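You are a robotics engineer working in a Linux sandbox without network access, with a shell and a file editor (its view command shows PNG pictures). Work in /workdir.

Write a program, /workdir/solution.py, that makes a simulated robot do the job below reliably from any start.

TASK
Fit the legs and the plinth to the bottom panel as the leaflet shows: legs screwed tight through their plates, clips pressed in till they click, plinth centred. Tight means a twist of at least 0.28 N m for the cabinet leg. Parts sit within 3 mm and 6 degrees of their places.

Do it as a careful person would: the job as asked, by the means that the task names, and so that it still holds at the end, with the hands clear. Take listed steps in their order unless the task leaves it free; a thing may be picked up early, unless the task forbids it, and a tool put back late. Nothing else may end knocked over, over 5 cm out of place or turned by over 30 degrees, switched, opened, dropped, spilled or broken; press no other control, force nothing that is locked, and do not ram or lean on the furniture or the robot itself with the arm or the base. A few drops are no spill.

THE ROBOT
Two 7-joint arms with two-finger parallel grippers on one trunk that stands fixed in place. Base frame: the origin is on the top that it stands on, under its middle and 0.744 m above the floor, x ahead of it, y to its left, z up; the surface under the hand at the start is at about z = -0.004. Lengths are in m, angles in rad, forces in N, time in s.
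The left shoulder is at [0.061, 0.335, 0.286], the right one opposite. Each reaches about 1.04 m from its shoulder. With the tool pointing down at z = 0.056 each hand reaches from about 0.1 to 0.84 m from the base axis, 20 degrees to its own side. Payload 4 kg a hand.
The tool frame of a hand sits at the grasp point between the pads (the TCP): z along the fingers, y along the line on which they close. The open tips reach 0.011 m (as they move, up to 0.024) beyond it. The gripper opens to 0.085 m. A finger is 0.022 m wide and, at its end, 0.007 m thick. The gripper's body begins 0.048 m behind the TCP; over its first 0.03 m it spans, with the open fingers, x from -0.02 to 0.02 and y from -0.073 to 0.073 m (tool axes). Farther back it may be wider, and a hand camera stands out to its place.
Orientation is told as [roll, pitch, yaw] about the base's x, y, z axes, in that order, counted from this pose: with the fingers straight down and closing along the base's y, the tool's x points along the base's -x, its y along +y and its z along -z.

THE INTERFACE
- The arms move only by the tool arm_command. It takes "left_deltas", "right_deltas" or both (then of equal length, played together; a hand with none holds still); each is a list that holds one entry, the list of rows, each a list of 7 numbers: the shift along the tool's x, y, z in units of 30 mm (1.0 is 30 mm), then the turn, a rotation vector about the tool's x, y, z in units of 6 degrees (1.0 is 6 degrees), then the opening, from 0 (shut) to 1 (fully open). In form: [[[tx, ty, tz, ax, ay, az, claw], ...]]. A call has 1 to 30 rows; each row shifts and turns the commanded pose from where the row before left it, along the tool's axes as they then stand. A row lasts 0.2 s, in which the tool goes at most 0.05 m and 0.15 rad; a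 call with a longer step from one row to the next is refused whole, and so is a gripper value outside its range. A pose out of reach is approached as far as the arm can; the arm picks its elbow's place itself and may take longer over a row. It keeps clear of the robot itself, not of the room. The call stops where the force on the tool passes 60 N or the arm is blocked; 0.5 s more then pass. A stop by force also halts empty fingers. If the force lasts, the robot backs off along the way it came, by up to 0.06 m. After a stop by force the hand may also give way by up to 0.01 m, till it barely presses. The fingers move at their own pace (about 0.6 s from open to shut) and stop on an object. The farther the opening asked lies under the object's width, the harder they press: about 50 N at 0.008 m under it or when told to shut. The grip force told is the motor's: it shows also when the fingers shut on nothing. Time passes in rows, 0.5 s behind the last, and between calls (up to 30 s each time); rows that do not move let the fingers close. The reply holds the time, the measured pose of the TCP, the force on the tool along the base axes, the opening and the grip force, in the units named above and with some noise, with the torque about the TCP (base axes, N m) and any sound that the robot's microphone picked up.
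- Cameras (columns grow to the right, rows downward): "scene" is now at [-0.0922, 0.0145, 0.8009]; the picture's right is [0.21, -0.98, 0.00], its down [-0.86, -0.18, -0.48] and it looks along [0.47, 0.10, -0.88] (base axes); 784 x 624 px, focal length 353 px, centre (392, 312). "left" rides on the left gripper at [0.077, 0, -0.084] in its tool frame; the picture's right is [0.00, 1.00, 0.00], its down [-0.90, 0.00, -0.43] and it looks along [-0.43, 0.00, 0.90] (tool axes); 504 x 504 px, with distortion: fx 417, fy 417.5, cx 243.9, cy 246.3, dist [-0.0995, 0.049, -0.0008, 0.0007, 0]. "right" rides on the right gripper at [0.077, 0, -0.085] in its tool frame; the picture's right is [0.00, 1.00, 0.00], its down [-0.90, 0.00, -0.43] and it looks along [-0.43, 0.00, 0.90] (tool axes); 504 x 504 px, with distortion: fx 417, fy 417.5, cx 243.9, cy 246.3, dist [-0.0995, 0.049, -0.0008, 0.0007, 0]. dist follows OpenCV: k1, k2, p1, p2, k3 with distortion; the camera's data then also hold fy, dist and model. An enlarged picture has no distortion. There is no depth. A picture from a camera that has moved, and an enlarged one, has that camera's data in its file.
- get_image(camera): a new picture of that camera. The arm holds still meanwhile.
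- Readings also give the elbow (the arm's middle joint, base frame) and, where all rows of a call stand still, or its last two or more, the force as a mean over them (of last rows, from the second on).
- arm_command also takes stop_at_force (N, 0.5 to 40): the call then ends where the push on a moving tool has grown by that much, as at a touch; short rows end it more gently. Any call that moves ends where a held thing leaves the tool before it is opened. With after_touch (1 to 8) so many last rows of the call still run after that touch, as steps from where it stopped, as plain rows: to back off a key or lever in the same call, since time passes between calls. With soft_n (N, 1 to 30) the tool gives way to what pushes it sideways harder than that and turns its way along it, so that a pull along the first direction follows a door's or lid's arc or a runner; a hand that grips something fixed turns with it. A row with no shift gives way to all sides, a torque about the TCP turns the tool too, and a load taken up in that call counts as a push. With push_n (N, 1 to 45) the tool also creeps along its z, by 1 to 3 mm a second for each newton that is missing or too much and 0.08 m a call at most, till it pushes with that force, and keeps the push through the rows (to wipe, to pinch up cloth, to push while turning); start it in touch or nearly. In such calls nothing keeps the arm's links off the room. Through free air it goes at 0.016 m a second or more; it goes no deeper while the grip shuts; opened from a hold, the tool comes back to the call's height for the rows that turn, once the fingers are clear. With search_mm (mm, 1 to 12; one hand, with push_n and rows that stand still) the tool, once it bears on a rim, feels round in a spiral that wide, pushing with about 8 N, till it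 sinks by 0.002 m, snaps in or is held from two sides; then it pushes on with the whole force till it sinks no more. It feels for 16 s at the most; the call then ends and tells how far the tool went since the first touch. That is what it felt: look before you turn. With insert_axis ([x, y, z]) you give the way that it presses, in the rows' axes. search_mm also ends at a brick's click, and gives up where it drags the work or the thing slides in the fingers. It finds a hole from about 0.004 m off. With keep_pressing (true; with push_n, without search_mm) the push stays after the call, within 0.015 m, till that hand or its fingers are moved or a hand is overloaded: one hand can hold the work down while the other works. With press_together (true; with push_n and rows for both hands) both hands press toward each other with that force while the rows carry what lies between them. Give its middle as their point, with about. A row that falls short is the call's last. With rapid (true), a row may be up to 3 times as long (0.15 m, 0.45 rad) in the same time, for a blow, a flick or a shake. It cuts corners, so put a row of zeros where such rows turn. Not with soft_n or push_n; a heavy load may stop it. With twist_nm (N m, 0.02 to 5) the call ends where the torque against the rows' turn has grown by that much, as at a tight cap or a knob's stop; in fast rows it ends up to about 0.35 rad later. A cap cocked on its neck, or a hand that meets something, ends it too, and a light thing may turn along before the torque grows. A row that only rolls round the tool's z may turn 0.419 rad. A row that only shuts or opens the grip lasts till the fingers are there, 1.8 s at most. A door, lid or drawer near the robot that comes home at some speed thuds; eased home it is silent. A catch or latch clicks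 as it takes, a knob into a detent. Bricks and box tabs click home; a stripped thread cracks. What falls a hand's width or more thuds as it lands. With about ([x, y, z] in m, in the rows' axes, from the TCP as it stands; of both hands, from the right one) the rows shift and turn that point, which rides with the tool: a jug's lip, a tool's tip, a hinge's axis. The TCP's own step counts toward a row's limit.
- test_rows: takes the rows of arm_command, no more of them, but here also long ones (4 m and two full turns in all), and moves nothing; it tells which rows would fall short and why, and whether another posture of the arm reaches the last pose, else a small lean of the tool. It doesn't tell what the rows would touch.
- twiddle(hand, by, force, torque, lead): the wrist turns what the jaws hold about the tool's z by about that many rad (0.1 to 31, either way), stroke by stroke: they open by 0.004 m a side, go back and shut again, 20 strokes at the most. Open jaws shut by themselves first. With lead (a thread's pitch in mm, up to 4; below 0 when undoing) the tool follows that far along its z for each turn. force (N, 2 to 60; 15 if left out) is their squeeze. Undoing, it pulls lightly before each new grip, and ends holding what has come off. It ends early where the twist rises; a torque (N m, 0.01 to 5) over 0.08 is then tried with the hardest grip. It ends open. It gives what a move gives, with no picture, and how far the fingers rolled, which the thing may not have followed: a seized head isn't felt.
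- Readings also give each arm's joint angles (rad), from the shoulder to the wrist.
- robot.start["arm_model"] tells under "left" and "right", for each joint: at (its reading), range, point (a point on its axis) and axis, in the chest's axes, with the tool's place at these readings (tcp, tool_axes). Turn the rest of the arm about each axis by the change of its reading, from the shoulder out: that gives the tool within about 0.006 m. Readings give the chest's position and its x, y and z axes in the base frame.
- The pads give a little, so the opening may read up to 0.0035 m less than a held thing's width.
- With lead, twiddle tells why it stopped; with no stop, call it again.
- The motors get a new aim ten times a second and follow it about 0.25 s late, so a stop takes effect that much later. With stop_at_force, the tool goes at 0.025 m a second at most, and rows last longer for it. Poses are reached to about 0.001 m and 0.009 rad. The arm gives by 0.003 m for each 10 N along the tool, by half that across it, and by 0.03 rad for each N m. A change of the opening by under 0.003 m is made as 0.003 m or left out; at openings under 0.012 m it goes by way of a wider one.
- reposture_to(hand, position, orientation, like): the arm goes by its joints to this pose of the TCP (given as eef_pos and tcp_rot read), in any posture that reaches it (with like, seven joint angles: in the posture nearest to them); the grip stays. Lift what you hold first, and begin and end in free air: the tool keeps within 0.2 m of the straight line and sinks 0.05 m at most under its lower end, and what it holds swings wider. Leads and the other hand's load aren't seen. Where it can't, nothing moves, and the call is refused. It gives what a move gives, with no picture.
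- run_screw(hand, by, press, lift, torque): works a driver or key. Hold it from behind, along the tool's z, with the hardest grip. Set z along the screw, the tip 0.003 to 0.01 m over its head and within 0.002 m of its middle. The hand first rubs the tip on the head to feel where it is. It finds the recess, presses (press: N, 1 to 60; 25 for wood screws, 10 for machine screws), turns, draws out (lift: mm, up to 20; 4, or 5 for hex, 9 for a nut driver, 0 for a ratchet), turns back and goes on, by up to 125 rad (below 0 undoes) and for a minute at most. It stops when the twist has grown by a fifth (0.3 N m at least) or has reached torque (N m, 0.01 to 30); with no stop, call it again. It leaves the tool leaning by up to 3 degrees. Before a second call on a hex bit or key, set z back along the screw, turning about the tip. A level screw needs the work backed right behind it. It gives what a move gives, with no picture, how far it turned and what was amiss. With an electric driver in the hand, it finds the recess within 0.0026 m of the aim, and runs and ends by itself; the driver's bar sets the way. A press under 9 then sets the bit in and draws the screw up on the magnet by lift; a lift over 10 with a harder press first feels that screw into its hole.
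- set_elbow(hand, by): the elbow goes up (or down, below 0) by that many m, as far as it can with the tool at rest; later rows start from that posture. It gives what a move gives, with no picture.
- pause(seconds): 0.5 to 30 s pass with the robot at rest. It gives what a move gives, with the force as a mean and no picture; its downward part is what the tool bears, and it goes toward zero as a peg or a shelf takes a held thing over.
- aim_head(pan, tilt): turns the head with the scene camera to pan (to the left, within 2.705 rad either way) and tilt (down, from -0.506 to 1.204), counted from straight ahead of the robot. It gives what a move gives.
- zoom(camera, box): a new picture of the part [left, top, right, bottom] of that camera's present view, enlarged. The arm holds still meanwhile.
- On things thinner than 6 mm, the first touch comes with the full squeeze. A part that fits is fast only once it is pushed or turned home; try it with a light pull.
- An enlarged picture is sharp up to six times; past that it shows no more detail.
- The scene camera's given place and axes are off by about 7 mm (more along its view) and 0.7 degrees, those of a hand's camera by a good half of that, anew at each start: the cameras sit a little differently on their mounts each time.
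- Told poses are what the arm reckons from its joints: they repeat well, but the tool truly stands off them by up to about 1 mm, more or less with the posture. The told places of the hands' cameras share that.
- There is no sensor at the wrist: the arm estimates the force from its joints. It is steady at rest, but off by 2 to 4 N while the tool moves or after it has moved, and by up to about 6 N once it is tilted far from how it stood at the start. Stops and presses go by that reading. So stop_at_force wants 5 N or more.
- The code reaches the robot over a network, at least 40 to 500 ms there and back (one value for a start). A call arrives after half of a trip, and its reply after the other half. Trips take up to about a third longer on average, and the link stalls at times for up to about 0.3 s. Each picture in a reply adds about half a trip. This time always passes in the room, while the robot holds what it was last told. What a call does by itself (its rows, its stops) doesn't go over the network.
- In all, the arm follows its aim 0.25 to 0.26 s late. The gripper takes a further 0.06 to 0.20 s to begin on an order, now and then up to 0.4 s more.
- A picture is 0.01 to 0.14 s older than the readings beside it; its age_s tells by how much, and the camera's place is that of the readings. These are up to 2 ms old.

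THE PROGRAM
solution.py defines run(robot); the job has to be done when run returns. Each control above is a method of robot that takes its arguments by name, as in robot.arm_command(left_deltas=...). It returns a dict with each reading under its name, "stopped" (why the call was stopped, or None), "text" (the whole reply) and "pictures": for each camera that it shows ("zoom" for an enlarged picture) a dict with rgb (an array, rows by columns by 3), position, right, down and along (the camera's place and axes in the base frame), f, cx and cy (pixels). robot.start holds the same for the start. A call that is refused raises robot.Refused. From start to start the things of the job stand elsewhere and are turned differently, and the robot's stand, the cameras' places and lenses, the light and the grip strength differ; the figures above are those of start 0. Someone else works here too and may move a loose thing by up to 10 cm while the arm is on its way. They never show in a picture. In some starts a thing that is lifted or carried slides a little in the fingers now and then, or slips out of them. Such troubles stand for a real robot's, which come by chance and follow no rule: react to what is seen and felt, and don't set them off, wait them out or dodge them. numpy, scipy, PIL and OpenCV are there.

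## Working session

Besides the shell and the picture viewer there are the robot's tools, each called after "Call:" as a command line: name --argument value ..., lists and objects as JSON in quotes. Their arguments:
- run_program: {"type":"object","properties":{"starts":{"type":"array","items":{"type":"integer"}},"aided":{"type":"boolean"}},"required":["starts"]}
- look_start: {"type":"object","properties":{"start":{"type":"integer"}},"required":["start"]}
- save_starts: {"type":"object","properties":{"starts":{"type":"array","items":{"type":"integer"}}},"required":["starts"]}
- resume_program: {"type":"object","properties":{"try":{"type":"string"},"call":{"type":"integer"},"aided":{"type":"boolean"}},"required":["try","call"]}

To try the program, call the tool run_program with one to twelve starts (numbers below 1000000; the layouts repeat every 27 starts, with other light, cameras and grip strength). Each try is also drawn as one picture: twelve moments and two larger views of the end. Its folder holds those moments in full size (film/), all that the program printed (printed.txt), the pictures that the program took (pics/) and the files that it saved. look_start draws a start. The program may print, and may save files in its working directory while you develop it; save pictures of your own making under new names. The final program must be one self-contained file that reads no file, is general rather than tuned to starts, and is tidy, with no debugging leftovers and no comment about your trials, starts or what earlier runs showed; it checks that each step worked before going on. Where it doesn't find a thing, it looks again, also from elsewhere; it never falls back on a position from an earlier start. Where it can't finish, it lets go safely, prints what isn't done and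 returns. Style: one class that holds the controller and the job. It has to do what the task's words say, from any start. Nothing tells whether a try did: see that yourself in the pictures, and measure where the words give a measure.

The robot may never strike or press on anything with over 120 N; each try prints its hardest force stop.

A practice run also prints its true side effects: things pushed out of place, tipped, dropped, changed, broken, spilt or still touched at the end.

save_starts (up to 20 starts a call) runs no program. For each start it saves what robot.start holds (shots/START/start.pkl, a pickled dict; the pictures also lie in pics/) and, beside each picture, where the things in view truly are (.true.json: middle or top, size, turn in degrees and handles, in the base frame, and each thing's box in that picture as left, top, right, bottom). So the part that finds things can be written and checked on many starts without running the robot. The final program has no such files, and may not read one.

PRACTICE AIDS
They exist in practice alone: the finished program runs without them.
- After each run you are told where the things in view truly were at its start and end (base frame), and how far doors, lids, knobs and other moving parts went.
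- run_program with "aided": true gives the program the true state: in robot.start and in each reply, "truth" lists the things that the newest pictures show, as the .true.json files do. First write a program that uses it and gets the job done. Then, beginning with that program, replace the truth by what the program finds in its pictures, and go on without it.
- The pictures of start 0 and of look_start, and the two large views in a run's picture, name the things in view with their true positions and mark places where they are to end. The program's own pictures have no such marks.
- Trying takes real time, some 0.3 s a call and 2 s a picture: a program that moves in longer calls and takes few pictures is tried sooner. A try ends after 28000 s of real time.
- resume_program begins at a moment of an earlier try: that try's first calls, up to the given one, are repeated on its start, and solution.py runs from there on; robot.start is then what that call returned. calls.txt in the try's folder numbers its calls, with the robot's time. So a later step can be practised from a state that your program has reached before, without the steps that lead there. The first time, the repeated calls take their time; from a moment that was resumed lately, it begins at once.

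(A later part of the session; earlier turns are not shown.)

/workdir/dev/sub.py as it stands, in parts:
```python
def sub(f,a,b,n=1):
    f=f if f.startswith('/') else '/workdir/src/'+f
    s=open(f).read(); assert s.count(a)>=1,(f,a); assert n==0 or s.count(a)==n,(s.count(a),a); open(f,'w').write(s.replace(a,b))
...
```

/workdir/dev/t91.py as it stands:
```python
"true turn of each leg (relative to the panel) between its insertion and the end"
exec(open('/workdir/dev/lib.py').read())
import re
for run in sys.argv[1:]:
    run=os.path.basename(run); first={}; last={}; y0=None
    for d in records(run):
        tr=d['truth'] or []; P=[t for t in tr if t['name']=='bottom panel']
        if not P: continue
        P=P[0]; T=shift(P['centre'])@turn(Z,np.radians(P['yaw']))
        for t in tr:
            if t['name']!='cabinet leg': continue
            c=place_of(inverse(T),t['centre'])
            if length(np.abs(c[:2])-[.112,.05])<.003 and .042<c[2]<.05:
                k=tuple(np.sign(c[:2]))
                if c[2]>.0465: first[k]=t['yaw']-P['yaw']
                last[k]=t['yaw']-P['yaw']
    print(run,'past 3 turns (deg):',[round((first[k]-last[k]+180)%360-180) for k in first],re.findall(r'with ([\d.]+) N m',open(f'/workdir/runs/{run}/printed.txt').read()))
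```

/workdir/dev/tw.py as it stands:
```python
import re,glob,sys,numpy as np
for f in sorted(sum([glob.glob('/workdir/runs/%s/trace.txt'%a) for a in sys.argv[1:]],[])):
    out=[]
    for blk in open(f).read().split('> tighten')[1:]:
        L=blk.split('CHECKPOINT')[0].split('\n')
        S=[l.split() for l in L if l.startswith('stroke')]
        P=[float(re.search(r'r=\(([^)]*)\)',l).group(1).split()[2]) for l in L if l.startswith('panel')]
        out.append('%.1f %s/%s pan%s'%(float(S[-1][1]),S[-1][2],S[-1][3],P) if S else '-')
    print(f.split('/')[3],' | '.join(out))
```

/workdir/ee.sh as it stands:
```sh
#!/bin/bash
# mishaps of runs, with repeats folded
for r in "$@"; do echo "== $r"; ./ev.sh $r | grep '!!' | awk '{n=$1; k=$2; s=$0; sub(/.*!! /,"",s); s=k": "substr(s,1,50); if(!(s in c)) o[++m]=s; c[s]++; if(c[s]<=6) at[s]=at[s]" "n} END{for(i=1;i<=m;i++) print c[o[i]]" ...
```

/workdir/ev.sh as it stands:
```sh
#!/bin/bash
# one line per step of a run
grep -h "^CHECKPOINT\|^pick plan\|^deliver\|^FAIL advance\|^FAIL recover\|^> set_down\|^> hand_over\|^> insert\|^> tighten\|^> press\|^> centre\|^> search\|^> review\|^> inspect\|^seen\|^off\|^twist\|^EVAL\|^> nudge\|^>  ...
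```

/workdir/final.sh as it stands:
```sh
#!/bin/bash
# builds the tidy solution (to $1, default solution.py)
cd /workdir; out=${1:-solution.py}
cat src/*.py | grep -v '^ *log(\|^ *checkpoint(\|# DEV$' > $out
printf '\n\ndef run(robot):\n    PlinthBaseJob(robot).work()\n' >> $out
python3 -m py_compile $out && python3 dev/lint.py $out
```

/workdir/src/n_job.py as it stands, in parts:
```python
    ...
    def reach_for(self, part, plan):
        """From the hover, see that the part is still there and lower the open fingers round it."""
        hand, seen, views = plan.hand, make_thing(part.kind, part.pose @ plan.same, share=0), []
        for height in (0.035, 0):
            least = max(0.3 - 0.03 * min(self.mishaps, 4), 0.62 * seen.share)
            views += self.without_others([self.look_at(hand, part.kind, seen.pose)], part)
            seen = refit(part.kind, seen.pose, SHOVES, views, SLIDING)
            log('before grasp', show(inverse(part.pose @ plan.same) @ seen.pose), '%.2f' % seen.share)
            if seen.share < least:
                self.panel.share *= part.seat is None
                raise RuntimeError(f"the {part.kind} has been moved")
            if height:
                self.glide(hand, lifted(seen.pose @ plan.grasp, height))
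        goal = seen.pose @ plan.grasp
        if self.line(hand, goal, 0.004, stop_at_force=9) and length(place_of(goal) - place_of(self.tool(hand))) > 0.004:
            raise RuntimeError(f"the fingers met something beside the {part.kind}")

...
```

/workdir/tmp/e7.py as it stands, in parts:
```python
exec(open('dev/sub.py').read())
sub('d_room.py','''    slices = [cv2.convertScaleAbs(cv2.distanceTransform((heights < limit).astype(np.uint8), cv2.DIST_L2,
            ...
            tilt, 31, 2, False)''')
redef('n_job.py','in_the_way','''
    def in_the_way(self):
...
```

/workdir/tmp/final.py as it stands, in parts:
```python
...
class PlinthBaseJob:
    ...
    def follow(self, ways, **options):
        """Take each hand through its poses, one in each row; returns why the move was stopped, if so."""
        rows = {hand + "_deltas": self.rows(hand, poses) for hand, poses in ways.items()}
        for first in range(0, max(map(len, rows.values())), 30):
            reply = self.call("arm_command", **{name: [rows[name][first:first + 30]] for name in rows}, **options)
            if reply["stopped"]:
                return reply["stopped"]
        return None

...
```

```bash
cd /workdir && export OMP_NUM_THREADS=1 && rm -rf tmp/src_050 && cp -r src tmp/src_050 && python3 dev/t91.py runs/050_*; python3 dev/tw.py '050_*' | cut -c1-260; ./ee.sh $(cd runs; ls -d 050_*); awk '/> tighten/{n++} n==2' runs/050_start138/trace.txt | sed -E 's/ real [0-9]*\([^)]*\)//; s/arm_comma //; s/, / /g; s/t=[^ ]* //' | cut -c1-130 | awk '/^stroke 1[678]/{f=1} f' | head -75
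```

```text
050_start114 past 3 turns (deg): [17, 16, 19, 15] ['0.74', '0.80', '0.69', '0.72']
050_start122 past 3 turns (deg): [17, 12, 13, 18] ['0.67', '0.69', '0.72', '0.60']
050_start136 past 3 turns (deg): [17, 19, 12, 19] ['0.85', '0.89', '0.83', '0.92']
050_start137 past 3 turns (deg): [31, 25, 16, 26] ['0.77', '0.73', '0.78', '0.79']
050_start138 past 3 turns (deg): [12, 22, 12, 12] ['0.59', '0.54', '0.62', '0.57']
050_start139 past 3 turns (deg): [19, 11, 20, 23] ['0.73', '0.83', '0.82', '0.78']
050_start140 past 3 turns (deg): [20, 18, 19, 19] ['0.78', '0.70', '0.80', '0.74']
050_start114 19.3 0.74/10.00 pan[-0.9, -0.0] | 19.4 0.80/12.00 pan[-0.9, -0.0] | 19.4 0.69/13.00 pan[-0.8, 0.0] | 19.4 0.72/12.00 pan[-0.8, -0.0]
050_start122 19.7 0.67/14.00 pan[-1.8, -0.0] | 19.4 0.69/13.00 pan[-1.7, 0.0] | 19.5 0.72/11.00 pan[-1.9, 0.0] | 19.6 0.60/19.00 pan[-1.5, 0.0]
050_start136 19.2 0.85/8.00 pan[-0.7, 0.0] | 19.4 0.89/7.00 pan[-1.6, 0.0] | 19.1 0.83/8.00 pan[-1.4, 0.0] | 19.4 0.92/4.00 pan[-2.0, 0.0]
050_start137 19.4 0.77/9.00 pan[-1.0, 0.0] | 19.5 0.73/12.00 pan[-1.5, -0.0] | 19.2 0.78/7.00 pan[-0.8, -0.0] | 19.4 0.79/6.00 pan[-1.7, -0.0]
050_start138 19.8 0.59/20.00 pan[-1.8, 0.0] | 20.1 0.54/25.00 pan[-1.6, 0.0] | 19.8 0.62/18.00 pan[-1.1, -0.0] | 19.8 0.57/21.00 pan[-0.1, -0.0]
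050_start139 19.4 0.73/11.00 pan[-1.6, 0.0] | 19.1 0.83/6.00 pan[-1.5, 0.0] | 19.2 0.82/6.00 pan[-1.3, 0.0] | 19.3 0.78/9.00 pan[-3.1, 0.0]
050_start140 19.4 0.78/9.00 pan[-2.0, 0.0] | 19.3 0.70/13.00 pan[-0.9, 0.0] | 19.4 0.80/13.00 pan[-0.5, 0.0] | 19.4 0.74/10.00 pan[-0.9, 0.0]
== 050_start114
1x plate: stopped in row 4 (left hand): the held thing left  @ 56
1x plate: the plate has been moved @ 126
1x plate: the plate is not where it was @ 167
== 050_start122
== 050_start136
== 050_start137
2x plate: stopped (left hand): the held thing left the tool; @ 76 256
1x plate: the plate does not go in @ 96
1x clip: stopped (right hand): the held thing left the tool @ 872
1x clip: the clip is not where it was @ 876
== 050_start138
== 050_start139
1x plinth: reposture_to was refused: it found no way there; n @ 805
== 050_start140
stroke 16.822311605986215 0.00 0.00 [0 0 0 0 0 0 0 0] 0.15 [-0.5  0.  -0.7] [-0.4  1.   3.2] [-0.7  0.1  0.2]
   #489 l p [0.2645 0.1168 0.0996] F [-0.8 -0.3 -0.2] T [0.08 -0.16 0.22] w 0.0552 0.0   
   #490 l p [0.2645 0.117 0.0996] F [-0.1 -0.1 -0.8] T [-0.11 -0.14 0.27] w 0.0552 0.1   
   #491 l p [0.2653 0.1161 0.1016] F [-0.4 0.8 0.2] T [-0.13 -0.18 0.26] w 0.0552 0.1   
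   #492 l p [0.2654 0.1161 0.1017] F [-0.5 0.5 0.0] T [-0.12 -0.2 0.24] w 0.0416 30.0   
   #493 l p [0.2647 0.1164 0.1012] F [-0.2 -0.2 -0.6] T [0.2 -0.02 0.3] w 0.0412 29.8 {'twist_nm': 0.48}  
   #494 l p [0.2659 0.1163 0.1012] F [-0.7 0.4 1.3] T [-0.09 0.06 -0.03] w 0.0416 29.8 {'twist_nm': 0.48} STOP stopped in row 14 (
   #495 l p [0.2666 0.1166 0.1015] F [0.3 1.3 0.7] T [-0.15 -0.09 0.34] w 0.0416 30.0   
   #496 l p [0.267 0.1167 0.1014] F [1.2 3.2 0.3] T [-0.09 -0.23 0.81] w 0.0416 29.7   
   #497 l p [0.2669 0.1167 0.1014] F [1.6 4.2 -0.7] T [-0.2 -0.14 0.76] w 0.0416 29.7   
   #498 l p [0.2667 0.1168 0.1014] F [1.3 3.6 -0.6] T [-0.04 -0.22 0.86] w 0.0416 29.6   
   #499 l p [0.2671 0.117 0.1014] F [1.7 3.9 0.5] T [-0.11 -0.24 0.71] w 0.0416 30.0   
   #500 l p [0.2665 0.117 0.1013] F [0.7 2.8 0.1] T [0.02 -0.33 0.65] w 0.0416 29.5   
   #501 l p [0.2663 0.1171 0.1014] F [0.4 2.3 0.7] T [0.11 -0.21 0.65] w 0.042 30.3   
   #502 l p [0.2667 0.1175 0.1011] F [0.6 1.3 -0.5] T [0.15 -0.26 0.62] w 0.042 29.7   
   #503 l p [0.2662 0.1177 0.101] F [0.3 2.8 -0.9] T [0.04 -0.33 0.64] w 0.042 29.8   
   #504 l p [0.2662 0.1173 0.101] F [0.3 3.4 -0.5] T [-0.01 -0.25 0.52] w 0.042 30.1   
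   #505 l p [0.2665 0.1171 0.101] F [0.8 2.2 -1.5] T [0.16 -0.31 0.58] w 0.042 29.8   
stroke 19.209489658940672 0.45 6.00 [0.6  0.45 0.39 0.39 0.36 0.38 0.26 0.32] 0.26 [ 1.5  0.5 -0.4] [ 0.8  2.2 -1.5] [-2.5 -2.2  0
   #506 l p [0.266 0.1163 0.1012] F [-0.8 0.4 0.3] T [-0.07 -0.26 0.17] w 0.0556 0.0   
   #507 l p [0.2663 0.1164 0.1013] F [0.0 0.4 -0.1] T [0.05 -0.26 0.21] w 0.0556 0.0   
   #508 l p [0.2663 0.1165 0.1013] F [0.6 0.5 0.0] T [-0.03 -0.15 0.24] w 0.042 30.2   
   #509 l p [0.2664 0.1163 0.1013] F [-0.9 -0.7 -0.2] T [0.13 -0.24 -0.07] w 0.0412 28.7 {'twist_nm': 0.48} STOP stopped in row 9 
   #510 l p [0.2672 0.1166 0.1014] F [0.7 0.2 -0.2] T [0.15 -0.17 0.28] w 0.0412 28.6   
   #511 l p [0.2677 0.1167 0.1014] F [1.8 1.5 1.6] T [0.14 0.02 0.62] w 0.0412 28.0   
   #512 l p [0.2678 0.1167 0.1012] F [2.4 2.6 -0.2] T [0.09 -0.1 0.8] w 0.0416 29.0   
   #513 l p [0.2678 0.1164 0.1013] F [2.1 1.4 -0.9] T [0.27 -0.11 0.81] w 0.0416 28.5   
   #514 l p [0.2683 0.1168 0.1012] F [3.0 0.7 -1.1] T [0.25 0.01 0.76] w 0.0416 28.3   
   #515 l p [0.2681 0.117 0.1012] F [2.1 1.4 -0.6] T [0.15 -0.2 0.69] w 0.0416 28.7   
   #516 l p [0.2681 0.1166 0.1012] F [2.1 1.5 -0.2] T [0.07 0.03 0.62] w 0.0416 29.0   
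   #517 l p [0.2678 0.1166 0.1012] F [0.7 1.1 0.1] T [0.0 -0.08 0.65] w 0.042 29.4   
   #518 l p [0.268 0.1164 0.1012] F [2.2 3.0 -0.1] T [-0.15 0.01 0.7] w 0.042 29.9   
   #519 l p [0.268 0.1168 0.1012] F [2.2 0.7 -0.2] T [0.06 -0.17 0.79] w 0.042 29.4   
   #520 l p [0.2676 0.1163 0.1012] F [2.6 1.1 -0.1] T [0.09 0.02 0.71] w 0.042 29.6   
   #521 l p [0.2679 0.1166 0.1012] F [0.0 0.5 0.1] T [0.01 -0.32 0.67] w 0.042 30.0   
   #522 l p [0.2678 0.1162 0.1011] F [0.3 -0.6 -0.7] T [0.1 -0.33 0.6] w 0.042 29.4   
   #523 l p [0.2674 0.1168 0.1011] F [0.2 2.1 1.2] T [-0.01 -0.45 0.57] w 0.042 29.7   
   #524 l p [0.2671 0.1165 0.1011] F [-0.1 1.0 -0.5] T [-0.08 -0.33 0.55] w 0.0416 29.5   
   #525 l p [0.2672 0.1164 0.1011] F [0.4 0.4 -1.0] T [-0.06 -0.17 0.5] w 0.0416 28.7   
   #526 l p [0.2673 0.1166 0.1011] F [-0.1 0.9 -2.1] T [-0.07 -0.2 0.56] w 0.0416 28.7   
   #527 l p [0.2679 0.1168 0.1013] F [1.2 1.0 -0.7] T [-0.02 -0.08 0.6] w 0.0412 28.6   
   #528 l p [0.2677 0.1163 0.1013] F [1.1 1.6 -1.3] T [0.08 -0.19 0.74] w 0.0412 28.1   
   #529 l p [0.2677 0.1165 0.1013] F [2.9 -0.5 -1.1] T [-0.01 -0.14 0.79] w 0.0412 28.3   
   #530 l p [0.2676 0.1168 0.1013] F [0.6 -0.2 -0.3] T [0.02 -0.24 0.72] w 0.0412 28.6   
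   #531 l p [0.2675 0.1164 0.1013] F [0.7 0.4 -0.6] T [0.11 -0.44 0.72] w 0.0416 28.5   
   #532 l p [0.2682 0.1166 0.1012] F [2.7 0.0 -1.1] T [0.09 -0.19 0.96] w 0.0416 28.9   
   #533 l p [0.2674 0.1161 0.101] F [1.0 1.2 -0.1] T [0.07 -0.08 0.9] w 0.0416 29.4   
stroke 20.141490842071413 0.54 25.00 [0.35 0.39 0.53 0.58 0.51 0.51 0.75 0.69] 0.21 [ 2.4 -0.5 -0.4] [ 1.   1.2 -0.1] [-3.  -0.9  
   #534 l p [0.2673 0.1162 0.101] F [-0.3 0.0 -0.3] T [0.09 0.05 0.25] w 0.0556 0.0   
   #535 l p [0.2672 0.116 0.101] F [-0.4 -0.9 -2.0] T [0.12 -0.08 0.18] w 0.0556 0.0   
   #536 l p [0.2674 0.1165 0.1769] F [0.1 0.1 -1.2] T [0.1 -0.04 0.13] w 0.0556 0.0   
   #537 r p [0.3637 -0.1066 0.1019] F [-0.2 -0.7 0.7] T [-0.01 -0.19 -0.04] w 0.0512 0.0   
   #538 r p [0.3636 -0.107 0.1762] F [0.4 -1.2 0.9] T [0.12 0.04 -0.06] w 0.0512 0.1   
> scan [0.314 0.005 0.033] 0.36
> make_room right 
   #539 reposture r p [0.3485 -0.2698 0.3864] F [0.9 0.1 1.0] T [-0.15 0.08 -0.05] w 0.0512 0.0 dq 0.52 off 0.01 q [ 0.19 -0.15 -0
   #540 reposture l p [0.2741 0.003 0.2954] F [-1.0 -0.6 -1.0] T [0.19 -0.29 0.22] w 0.0556 0.1 dq 0.42 off 0.08 q [ 1.19  0.12 -0
   #541 l p [0.2741 0.0032 0.2952] F [-0.8 -0.6 -1.0] T [0.17 -0.26 0.22] w 0.0852 0.0   
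   view 141 left scan pics/591_zoom.png
   #543 l p [0.2994 -0.0395 0.2926] F [-1.1 -0.3 -0.4] T [0.15 -0.16 0.06] w 0.0852 0.0   
   view 142 left scan pics/593_zoom.png
   #545 l p [0.3173 0.0287 0.2927] F [-0.4 -0.5 -0.8] T [0.13 -0.27 0.21] w 0.0852 0.1   
   view 143 left scan pics/595_zoom.png
panel p=(2.6 0.8 -0.6) r=(-0.0 -0.0 -1.6) 0.86
panel p=(-0.0 0.0 0.0) r=(-0.0 -0.0 0.0) 0.86
CHECKPOINT 546 leg
> advance leg
```

```bash
cd /workdir && python3 - <<'E'
exec(open('dev/sub.py').read())
sub('n_job.py','''                self.panel.share *= part.seat is None
''','''                self.panel.share *= part.seat is None
                self.reviewed.discard(part.kind)
''')
E
./final.sh tmp/final.py; ./build.sh dev/trace.py dev/full.py
```

```text
unused: ['run', '__init__']
unused local smooth_costs {'result'}
2425 lines; longer than 120: 0 max 120
```

Call:
run_program --starts '[141,142,143,144,145,146,147]' --aided true

```text
start 141: the program ran to its end; ended at 1397 s after 762 calls; force stops 0; side effects: none; picture: runs/051_start141/film.png
truly, at the start (base frame, m): bottom panel middle [0.302, 0.328, 0.003], turned -101.0 degrees; leg plate middle [0.525, 0.707, 0.009], turned 122.0 degrees; leg plate middle [0.177, 0.741, 0.009], turned 96.0 degrees; leg plate middle [0.173, 0.62, 0.009], turned -12.0 degrees; leg plate middle [0.309, 0.753, 0.012], turned 65.0 degrees; plinth board middle [0.489, 0.367, 0.039], turned -96.0 degrees; cabinet leg middle [0.444, 0.048, 0.012], turned -178.0 degrees; cabinet leg middle [0.293, -0.102, 0.012], turned 112.0 degrees; cabinet leg middle [0.461, -0.041, 0.012], turned 1.0 degrees; cabinet leg middle [0.172, 0.103, 0.012], turned 25.0 degrees; plinth clip middle [0.208, 0.567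, 0.005], turned 93.0 degrees; plinth clip middle [0.609, 0.47, 0.005], turned -46.0 degrees; leg holder middle [0.311, 0.026, 0.015], turned -93.0 degrees; leaflet middle [0.61, 0.041, 0.128], turned -93.0 degrees; plate holder middle [0.356, 0.625, 0.002], turned -93.0 degrees; bush plate middle [0.294, -0.298, 0.001], turned -93.0 degrees
truly, at the end (base frame, m): bottom panel middle [0.298, 0.333, 0.003], turned -108.0 degrees; leg plate middle [0.212, 0.232, 0.017], turned -108.0 degrees; leg plate middle [0.287, 0.464, 0.017], turned 72.0 degrees; leg plate middle [0.308, 0.202, 0.017], turned -107.0 degrees; leg plate middle [0.383, 0.433, 0.017], turned 72.0 degrees; plinth board middle [0.214, 0.359, 0.054], turned -108.0 degrees; cabinet leg middle [0.285, 0.455, 0.047], turned -102.0 degrees; cabinet leg middle [0.38, 0.424, 0.047], turned -144.0 degrees; cabinet leg middle [0.31, 0.211, 0.047], turned 37.0 degrees; cabinet leg middle [0.215, 0.242, 0.047], turned 178.0 degrees; plinth clip middle [0.229, 0.407, 0.02], turned 73.0 degrees; plinth clip middle [0.198, 0.312, 0.02], turned -108.0 degrees; plinth rest middle [0.489, 0.367, 0.008], turned -96.0 degrees; plate holder middle [0.356, 0.625, 0.002], turned -93.0 degrees; leg holder middle [0.311, 0.026, 0.015], turned -93.0 degrees; leaflet middle [0.61, 0.041, 0.128], turned -93.0 degrees
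A leg is tight, with 0.82 N m after 3.1 turns.
A leg is tight, with 0.79 N m after 3.1 turns.
A leg is tight, with 0.93 N m after 3.1 turns.
A leg is tight, with 0.80 N m after 3.1 turns.
All parts are fitted: 2 clicks were heard, and the plinth is 0.7 mm off centre.
EVAL  plate xy1.3 z0 leg xy0.9 z0 clip xy1.1 z1 plinth xy1.2 z1

start 142: the program ran to its end; ended at 1673 s after 938 calls; force stops 0; side effects: none; picture: runs/051_start142/film.png
truly, at the start (base frame, m): bottom panel middle [0.372, 0.222, -0.001], turned 81.0 degrees; leg plate middle [0.221, 0.514, 0.005], turned -85.0 degrees; leg plate middle [0.704, 0.362, 0.005], turned -93.0 degrees; leg plate middle [0.422, 0.554, 0.011], turned -97.0 degrees; leg plate middle [0.208, 0.194, 0.005], turned 105.0 degrees; plinth board middle [0.535, 0.214, 0.035], turned -98.0 degrees; cabinet leg middle [0.485, -0.014, 0.008], turned 103.0 degrees; cabinet leg middle [0.451, -0.153, 0.008], turned -135.0 degrees; cabinet leg middle [0.134, -0.128, 0.008], turned 52.0 degrees; cabinet leg middle [0.108, 0.036, 0.008], turned 142.0 degrees; plinth clip middle [0.669, 0.523, 0.001], turned -100.0 degrees; plinth clip middle [0.352, 0.696, 0.001], turned -24.0 degrees; leg holder middle [0.324, -0.094, 0.011], turned -97.0 degrees; plate holder middle [0.415, 0.499, -0.002], turned -97.0 degrees; leaflet middle [0.628, -0.106, 0.124], turned -97.0 degrees; plinth rest middle [0.535, 0.214, 0.004], turned -98.0 degrees
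truly, at the end (base frame, m): bottom panel middle [0.374, 0.224, -0.001], turned 74.0 degrees; leg plate middle [0.455, 0.327, 0.013], turned 74.0 degrees; leg plate middle [0.293, 0.12, 0.013], turned -106.0 degrees; leg plate middle [0.389, 0.093, 0.013], turned -106.0 degrees; leg plate middle [0.359, 0.355, 0.013], turned 74.0 degrees; plinth board middle [0.459, 0.2, 0.049], turned -106.0 degrees; cabinet leg middle [0.356, 0.345, 0.043], turned -93.0 degrees; cabinet leg middle [0.453, 0.318, 0.043], turned -134.0 degrees; cabinet leg middle [0.392, 0.103, 0.043], turned 171.0 degrees; cabinet leg middle [0.296, 0.13, 0.043], turned 179.0 degrees; plinth clip middle [0.445, 0.152, 0.016], turned -106.0 degrees; plinth clip middle [0.472, 0.248, 0.016], turned 75.0 degrees; plinth rest middle [0.535, 0.214, 0.004], turned -98.0 degrees; plate holder middle [0.415, 0.499, -0.002], turned -97.0 degrees; leg holder middle [0.324, -0.094, 0.011], turned -97.0 degrees
A leg is tight, with 0.77 N m after 3.1 turns.
A leg is tight, with 0.78 N m after 3.1 turns.
A leg is tight, with 0.81 N m after 3.0 turns.
A leg is tight, with 0.81 N m after 3.1 turns.
All parts are fitted: 2 clicks were heard, and the plinth is 0.4 mm off centre.
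EVAL  plate xy1.1 z0 leg xy0.9 z0 clip xy0.4 z1 plinth xy0.5 z0

start 143: the program ran to its end; ended at 1420 s after 830 calls; force stops 0; side effects: none; picture: runs/051_start143/film.png
truly, at the start (base frame, m): bottom panel middle [0.344, -0.172, 0.007], turned -77.0 degrees; leg plate middle [0.53, 0.233, 0.013], turned 30.0 degrees; leg plate middle [0.075, 0.112, 0.013], turned 128.0 degrees; leg plate middle [0.274, 0.204, 0.019], turned -79.0 degrees; leg plate middle [0.249, 0.32, 0.013], turned 73.0 degrees; plinth board middle [0.467, -0.08, 0.043], turned -79.0 degrees; cabinet leg middle [0.547, -0.128, 0.016], turned -31.0 degrees; cabinet leg middle [0.546, -0.448, 0.016], turned 140.0 degrees; cabinet leg middle [0.308, -0.443, 0.016], turned -51.0 degrees; plinth clip middle [0.069, -0.109, 0.009], turned -57.0 degrees; plinth clip middle [0.445, 0.175, 0.009], turned -179.0 degrees; plinth rest middle [0.467, -0.08, 0.012], turned -79.0 degrees; plate holder middle [0.284, 0.149, 0.006], turned -79.0 degrees; leg holder middle [0.399, -0.427, 0.019], turned -76.0 degrees; leaflet middle [0.673, -0.355, 0.132], turned -79.0 degrees
truly, at the end (base frame, m): bottom panel middle [0.347, -0.173, 0.007], turned -86.0 degrees; leg plate middle [0.289, -0.056, 0.021], turned 94.0 degrees; leg plate middle [0.388, -0.048, 0.021], turned 93.0 degrees; leg plate middle [0.406, -0.291, 0.021], turned -85.0 degrees; leg plate middle [0.306, -0.299, 0.021], turned -86.0 degrees; plinth board middle [0.259, -0.179, 0.057], turned -86.0 degrees; cabinet leg middle [0.389, -0.058, 0.051], turned -72.0 degrees; cabinet leg middle [0.289, -0.065, 0.051], turned 46.0 degrees; cabinet leg middle [0.405, -0.281, 0.051], turned 105.0 degrees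; cabinet leg middle [0.306, -0.289, 0.051], turned -160.0 degrees; plinth clip middle [0.256, -0.13, 0.024], turned 94.0 degrees; plinth clip middle [0.263, -0.23, 0.024], turned -85.0 degrees; plinth rest middle [0.471, -0.079, 0.012], turned -81.0 degrees; leg holder middle [0.399, -0.427, 0.019], turned -76.0 degrees; leaflet middle [0.673, -0.355, 0.132], turned -79.0 degrees; plate holder middle [0.284, 0.149, 0.006], turned -79.0 degrees
A leg is tight, with 0.83 N m after 3.1 turns.
A leg is tight, with 0.85 N m after 3.1 turns.
A leg is tight, with 0.94 N m after 3.1 turns.
A leg is tight, with 0.80 N m after 3.0 turns.
All parts are fitted: 2 clicks were heard, and the plinth is 0.9 mm off centre.
EVAL  plate xy1.4 z0 leg xy1.3 z0 clip xy1.0 z1 plinth xy0.3 z0

start 144: the program ran to its end; ended at 1450 s after 870 calls; force stops 0; side effects: none; picture: runs/051_start144/film.png
truly, at the start (base frame, m): bottom panel middle [0.298, -0.099, 0.007], turned 90.0 degrees; leg plate middle [0.459, 0.153, 0.013], turned 176.0 degrees; leg plate middle [0.41, 0.342, 0.013], turned -176.0 degrees; leg plate middle [0.06, 0.194, 0.013], turned 49.0 degrees; leg plate middle [0.565, 0.168, 0.013], turned 55.0 degrees; plinth board middle [0.448, -0.049, 0.043], turned -89.0 degrees; cabinet leg middle [0.259, -0.53, 0.016], turned -126.0 degrees; cabinet leg middle [0.153, -0.374, 0.016], turned 92.0 degrees; cabinet leg middle [0.441, -0.44, 0.016], turned 50.0 degrees; cabinet leg middle [0.42, -0.355, 0.016], turned 180.0 degrees; plinth clip middle [0.144, 0.062, 0.008], turned -172.0 degrees; plinth clip middle [0.113, -0.114, 0.008], turned -103.0 degrees; leg holder middle [0.278, -0.384, 0.019], turned -91.0 degrees; plate holder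 middle [0.295, 0.201, 0.006], turned -87.0 degrees; door hinge middle [0.209, 0.617, 0.025], turned -87.0 degrees; hinge holder middle [0.162, 0.614, 0.007], turned -87.0 degrees
truly, at the end (base frame, m): bottom panel middle [0.3, -0.091, 0.007], turned 82.0 degrees; leg plate middle [0.366, 0.022, 0.021], turned 82.0 degrees; leg plate middle [0.333, -0.219, 0.021], turned -98.0 degrees; leg plate middle [0.267, 0.036, 0.021], turned 82.0 degrees; leg plate middle [0.233, -0.205, 0.021], turned -98.0 degrees; plinth board middle [0.387, -0.104, 0.057], turned -98.0 degrees; cabinet leg middle [0.235, -0.195, 0.051], turned 103.0 degrees; cabinet leg middle [0.266, 0.026, 0.051], turned -75.0 degrees; cabinet leg middle [0.334, -0.209, 0.051], turned 86.0 degrees; cabinet leg middle [0.365, 0.013, 0.051], turned -158.0 degrees; plinth clip middle [0.394, -0.054, 0.023], turned 81.0 degrees; plinth clip middle [0.38, -0.153, 0.023], turned 82.0 degrees; plinth rest middle [0.448, -0.049, 0.012], turned -89.0 degrees; leg holder middle [0.282, -0.384, 0.019], turned -91.0 degrees; plate holder middle [0.295, 0.201, 0.006], turned -87.0 degrees; leaflet middle [0.602, -0.353, 0.131], turned -87.0 degrees
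A leg is tight, with 0.87 N m after 3.1 turns.
A leg is tight, with 0.79 N m after 3.1 turns.
A leg is tight, with 0.78 N m after 3.1 turns.
A leg is tight, with 0.93 N m after 3.1 turns.
All parts are fitted: 2 clicks were heard, and the plinth is 0.6 mm off centre.
EVAL  plate xy0.9 z0 leg xy0.9 z0 clip xy0.3 z0 plinth xy0.8 z0

start 145: the program ran to its end; ended at 1508 s after 876 calls; force stops 0; side effects: none; picture: runs/051_start145/film.png
truly, at the start (base frame, m): bottom panel middle [0.303, 0.019, -0.001], turned -76.0 degrees; leg plate middle [0.493, 0.365, 0.005], turned 131.0 degrees; leg plate middle [0.224, 0.502, 0.005], turned -18.0 degrees; leg plate middle [0.088, 0.22, 0.005], turned -52.0 degrees; plinth board middle [0.43, 0.133, 0.035], turned -76.0 degrees; cabinet leg middle [0.207, -0.113, 0.012], turned 48.0 degrees; cabinet leg middle [0.369, -0.407, 0.008], turned 104.0 degrees; cabinet leg middle [0.19, -0.268, 0.008], turned -161.0 degrees; cabinet leg middle [0.443, -0.149, 0.008], turned -133.0 degrees; plinth clip middle [0.394, 0.486, 0.001], turned 100.0 degrees; plinth clip middle [0.08, 0.049, 0.001], turned 91.0 degrees; leaflet middle [0.644, -0.184, 0.124], turned -79.0 degrees; leg holder middle [0.357, -0.264, 0.011], turned 103.0 degrees; plinth rest middle [0.43, 0.133, 0.004], turned -76.0 degrees; plate holder middle [0.239, 0.324, -0.002], turned -77.0 degrees
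truly, at the end (base frame, m): bottom panel middle [0.299, 0.029, -0.001], turned -84.0 degrees; leg plate middle [0.336, 0.155, 0.013], turned 96.0 degrees; leg plate middle [0.261, -0.097, 0.013], turned -84.0 degrees; leg plate middle [0.237, 0.146, 0.013], turned 96.0 degrees; leg plate middle [0.361, -0.087, 0.013], turned -84.0 degrees; plinth board middle [0.211, 0.02, 0.049], turned -84.0 degrees; cabinet leg middle [0.238, 0.136, 0.043], turned 23.0 degrees; cabinet leg middle [0.337, 0.146, 0.043], turned -107.0 degrees; cabinet leg middle [0.261, -0.087, 0.043], turned 9.0 degrees; cabinet leg middle [0.36, -0.077, 0.043], turned 111.0 degrees; plinth clip middle [0.216, -0.029, 0.016], turned 97.0 degrees; plinth clip middle [0.206, 0.07, 0.016], turned 96.0 degrees; plinth rest middle [0.43, 0.132, 0.004], turned -76.0 degrees; plate holder middle [0.239, 0.324, -0.002], turned -77.0 degrees; leg holder middle [0.357, -0.264, 0.011], turned 103.0 degrees
A leg is tight, with 0.90 N m after 3.1 turns.
A leg is tight, with 0.76 N m after 3.1 turns.
A leg is tight, with 0.77 N m after 3.1 turns.
A leg is tight, with 0.87 N m after 3.1 turns.
All parts are fitted: 2 clicks were heard, and the plinth is 0.2 mm off centre.
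EVAL  plate xy1.5 z0 leg xy0.9 z0 clip xy1.2 z1 plinth xy0.5 z0

start 146: the program ran to its end; ended at 1746 s after 1020 calls; force stops 0; side effects: pl rest tipped; picture: runs/051_start146/film.png
truly, at the start (base frame, m): bottom panel middle [0.325, 0.065, 0.005], turned -98.0 degrees; leg plate middle [0.634, 0.309, 0.011], turned -140.0 degrees; leg plate middle [0.233, 0.292, 0.014], turned -180.0 degrees; leg plate middle [0.39, 0.414, 0.017], turned -98.0 degrees; leg plate middle [0.372, 0.547, 0.011], turned 162.0 degrees; plinth board middle [0.471, -0.014, 0.041], turned -103.0 degrees; cabinet leg middle [0.388, -0.209, 0.014], turned -63.0 degrees; cabinet leg middle [0.131, -0.203, 0.014], turned 153.0 degrees; cabinet leg middle [0.293, -0.153, 0.014], turned -7.0 degrees; cabinet leg middle [0.416, -0.306, 0.014], turned -132.0 degrees; plinth clip middle [0.244, 0.436, 0.007], turned -103.0 degrees; plinth clip middle [0.157, 0.064, 0.007], turned 177.0 degrees; leaflet middle [0.583, -0.245, 0.13], turned -98.0 degrees; leg holder middle [0.271, -0.257, 0.017], turned -93.0 degrees; plinth rest middle [0.471, -0.014, 0.01], turned -103.0 degrees; plate holder middle [0.382, 0.359, 0.004], turned -98.0 degrees
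truly, at the end (base frame, m): bottom panel middle [0.324, 0.066, 0.005], turned -108.0 degrees; leg plate middle [0.239, -0.034, 0.019], turned -108.0 degrees; leg plate middle [0.495, 0.186, 0.011], turned 65.0 degrees; leg plate middle [0.334, -0.065, 0.019], turned -108.0 degrees; leg plate middle [0.315, 0.197, 0.019], turned 71.0 degrees; plinth board middle [0.24, 0.092, 0.055], turned 72.0 degrees; cabinet leg middle [0.312, 0.188, 0.049], turned -172.0 degrees; cabinet leg middle [0.242, -0.025, 0.049], turned -174.0 degrees; cabinet leg middle [0.407, 0.157, 0.049], turned -6.0 degrees; cabinet leg middle [0.337, -0.056, 0.049], turned 142.0 degrees; plinth clip middle [0.256, 0.141, 0.022], turned 71.0 degrees; plinth clip middle [0.225, 0.046, 0.022], turned 71.0 degrees; plinth rest middle [0.385, -0.251, 0.01], turned 104.0 degrees; leg holder middle [0.271, -0.257, 0.017], turned -93.0 degrees; leaflet middle [0.585, -0.246, 0.13], turned -98.0 degrees; plate holder middle [0.382, 0.359, 0.004], turned -98.0 degrees
A leg is tight, with 0.79 N m after 3.1 turns.
A leg is tight, with 0.81 N m after 3.1 turns.
A leg is tight, with 0.78 N m after 3.1 turns.
A leg is tight, with 0.85 N m after 3.0 turns.
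BUG ValueError('matmul: Input operand 1 has a mismatch in its core dimension 0, with gufunc signature (n?,k),(k,m?)->(n?,m?) (size 0 is different from 4)')
All parts are fitted: 2 clicks were heard, and the plinth is 0.4 mm off centre.
EVAL  plate xy88.2 z8 leg xy0.9 z0 clip xy0.4 z1 plinth xy1.2 z0

start 147: the program ran to its end; ended at 1423 s after 881 calls; force stops 0; side effects: none; picture: runs/051_start147/film.png
truly, at the start (base frame, m): bottom panel middle [0.306, -0.105, -0.001], turned -91.0 degrees; leg plate middle [0.218, 0.363, 0.005], turned 15.0 degrees; leg plate middle [0.119, 0.041, 0.005], turned 48.0 degrees; leg plate middle [0.318, 0.308, 0.007], turned -74.0 degrees; leg plate middle [0.539, 0.101, 0.005], turned 74.0 degrees; plinth board middle [0.461, -0.054, 0.035], turned -88.0 degrees; cabinet leg middle [0.44, -0.295, 0.008], turned -12.0 degrees; cabinet leg middle [0.227, -0.555, 0.008], turned 145.0 degrees; cabinet leg middle [0.358, -0.565, 0.008], turned 24.0 degrees; cabinet leg middle [0.186, -0.476, 0.008], turned 110.0 degrees; plinth clip middle [0.09, 0.199, 0.0], turned 18.0 degrees; plinth clip middle [0.236, 0.143, 0.013], turned -88.0 degrees; leaflet middle [0.601, -0.383, 0.124], turned -90.0 degrees; leg holder middle [0.323, -0.412, 0.011], turned -84.0 degrees; plinth rest middle [0.461, -0.054, 0.004], turned -88.0 degrees; plate holder middle [0.305, 0.18, -0.002], turned -88.0 degrees
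truly, at the end (base frame, m): bottom panel middle [0.308, -0.099, -0.001], turned -98.0 degrees; leg plate middle [0.342, -0.226, 0.013], turned -99.0 degrees; leg plate middle [0.275, 0.028, 0.013], turned 82.0 degrees; leg plate middle [0.242, -0.213, 0.013], turned -98.0 degrees; leg plate middle [0.374, 0.015, 0.013], turned 82.0 degrees; plinth board middle [0.221, -0.087, 0.049], turned -98.0 degrees; cabinet leg middle [0.343, -0.217, 0.043], turned 77.0 degrees; cabinet leg middle [0.373, 0.005, 0.043], turned -117.0 degrees; cabinet leg middle [0.244, -0.204, 0.043], turned 17.0 degrees; cabinet leg middle [0.274, 0.018, 0.043], turned 25.0 degrees; plinth clip middle [0.215, -0.137, 0.016], turned 83.0 degrees; plinth clip middle [0.228, -0.038, 0.016], turned -98.0 degrees; plinth rest middle [0.461, -0.054, 0.004], turned -88.0 degrees; plate holder middle [0.305, 0.179, -0.002], turned -88.0 degrees; leg holder middle [0.323, -0.412, 0.011], turned -84.0 degrees; leaflet middle [0.601, -0.383, 0.124], turned -90.0 degrees
A leg is tight, with 0.82 N m after 3.1 turns.
A leg is tight, with 0.78 N m after 3.0 turns.
A leg is tight, with 0.79 N m after 3.1 turns.
A leg is tight, with 0.89 N m after 3.1 turns.
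All parts are fitted: 2 clicks were heard, and the plinth is 0.3 mm off centre.
EVAL  plate xy1.4 z0 leg xy1.5 z0 clip xy1.3 z1 plinth xy0.3 z0
```

```bash
cd /workdir && export OMP_NUM_THREADS=1 && ./ee.sh $(cd runs; ls -d 051_*); ./ev.sh 051_start146 | cut -c1-170 | head -120
```

```text
== 051_start141
== 051_start142
1x leg: the leg has been moved @ 323
1x leg: the panel is not where it was @ 383
1x leg: stopped (left hand): the held thing left the tool; @ 399
1x leg: the leg is not where it was @ 407
1x leg: the fingers met something beside the leg @ 425
== 051_start143
1x leg: the fingers met something beside the leg @ 212
== 051_start144
1x plate: the fingers did not close on the part @ 95
== 051_start145
1x leg: the leg has been moved @ 223
1x leg: the leg is not where it was @ 290
== 051_start146
1x leg: the panel is not where it was @ 302
1x leg: stopped (left hand): the held thing left the tool; @ 388
1x leg: a leg is not in its seat @ 419
1x leg: the leg is not where it was @ 438
1x clip: BUG ValueError('matmul: Input operand 1 has a mism @ 864
== 051_start147
#0 plate
54 plate @0.242,0.293 0.68/1.11 pick r 0.6/0.6
72 plate insert (0.3 -0.9 -1.1)
84 plate @0.391,0.426 0.67/1.08 pick l 0.4/0.4
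100 plate insert (0.4 0.7 -1.1)
113 plate @0.643,0.313 0.73/1.16 pick l 0.2/0.2
128 plate insert
132 plate insert (-0.2 -0.5 -0.1)
144 plate @0.381,0.543 0.72/1.15 pick l 0.2/0.2
159 plate insert (-0.7 -0.3 -1.4)
171 plate review
178 plate
178 plate
178 plate
178 plate
178 leg @0.403,-0.3 0.52/0.71 pick r 1.2/5.2
193 leg [inf 4 None] set_down
202 leg @0.385,-0.229 0.60/0.85 pick r 2.4/6.4
217 leg [inf 4 None] set_down
226 leg @0.278,-0.16 0.55/0.81 pick r 1.8/1.8
242 leg insert (0.6 0.1 10.5)
256 leg @0.137,-0.187 0.58/0.79 pick l 1.1/5.1
275 leg [inf 4 None] set_down
283 leg @0.124,0.18 0.52/0.68 pick r 0.4/0.4
302 leg insert !! the panel is not where it was
329 leg insert (-3.2 -0.4 2.7)
342 leg @0.572,0.266 0.52/0.72 pick l 0.7/0.7
358 leg insert (-0.5 -0.2 3.3)
372 leg @0.62,0.455 0.54/0.72 pick l 0.3/0.3
388 leg insert !! stopped (left hand): the held thing left the tool; the co
391 leg @0.307,0.074 0.51/0.83 pick l 1.1/1.7
406 leg insert (0.8 0.5 3.2)
419 leg review !! a leg is not in its seat
438 leg @0.389,0.164 0.09/0.46 !! the leg is not where it was
453 leg @0.488,0.153 0.54/0.79 pick r 3.4/8.7
469 leg [inf 8 10] set_down
478 leg @0.092,0.194 0.57/0.78 pick l 2.6/3.8
498 leg insert (-1.8 0.8 3.8)
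511 leg review
531 leg tighten 10.3 right 1.2
619 leg tighten 6.1 left 1.2
708 leg tighten 5.7 right 1.2
795 leg tighten 5.8 left 1.2
864 clip @0.461,0.176 0.64/1.04 !! BUG ValueError('matmul: Input operand 1 has a mismatch in
870 clip @0.156,0.055 0.66/0.96 pick r 3.3/7.2
888 clip insert (0.4 0.0 -0.4)
903 clip @0.252,0.433 0.73/0.99 pick l 1.1/6.6
918 clip [inf 8 6] hand_over
923 clip [inf 8 6] hand_over
934 clip insert (-0.2 -0.5 -2.6)
947 plinth @0.471,-0.015 0.81/1.14 pick r 4.1/8.7
962 plinth [inf 62 5] hand_over
974 plinth insert (-0.1 1.1 -3.4)
993 plinth review
1001 plinth centre
1013 plinth review
1020 plinth centre
1020 end EVAL  plate xy88.2 z8 leg xy0.9 z0 clip xy0.4 z1 plinth xy1.
```

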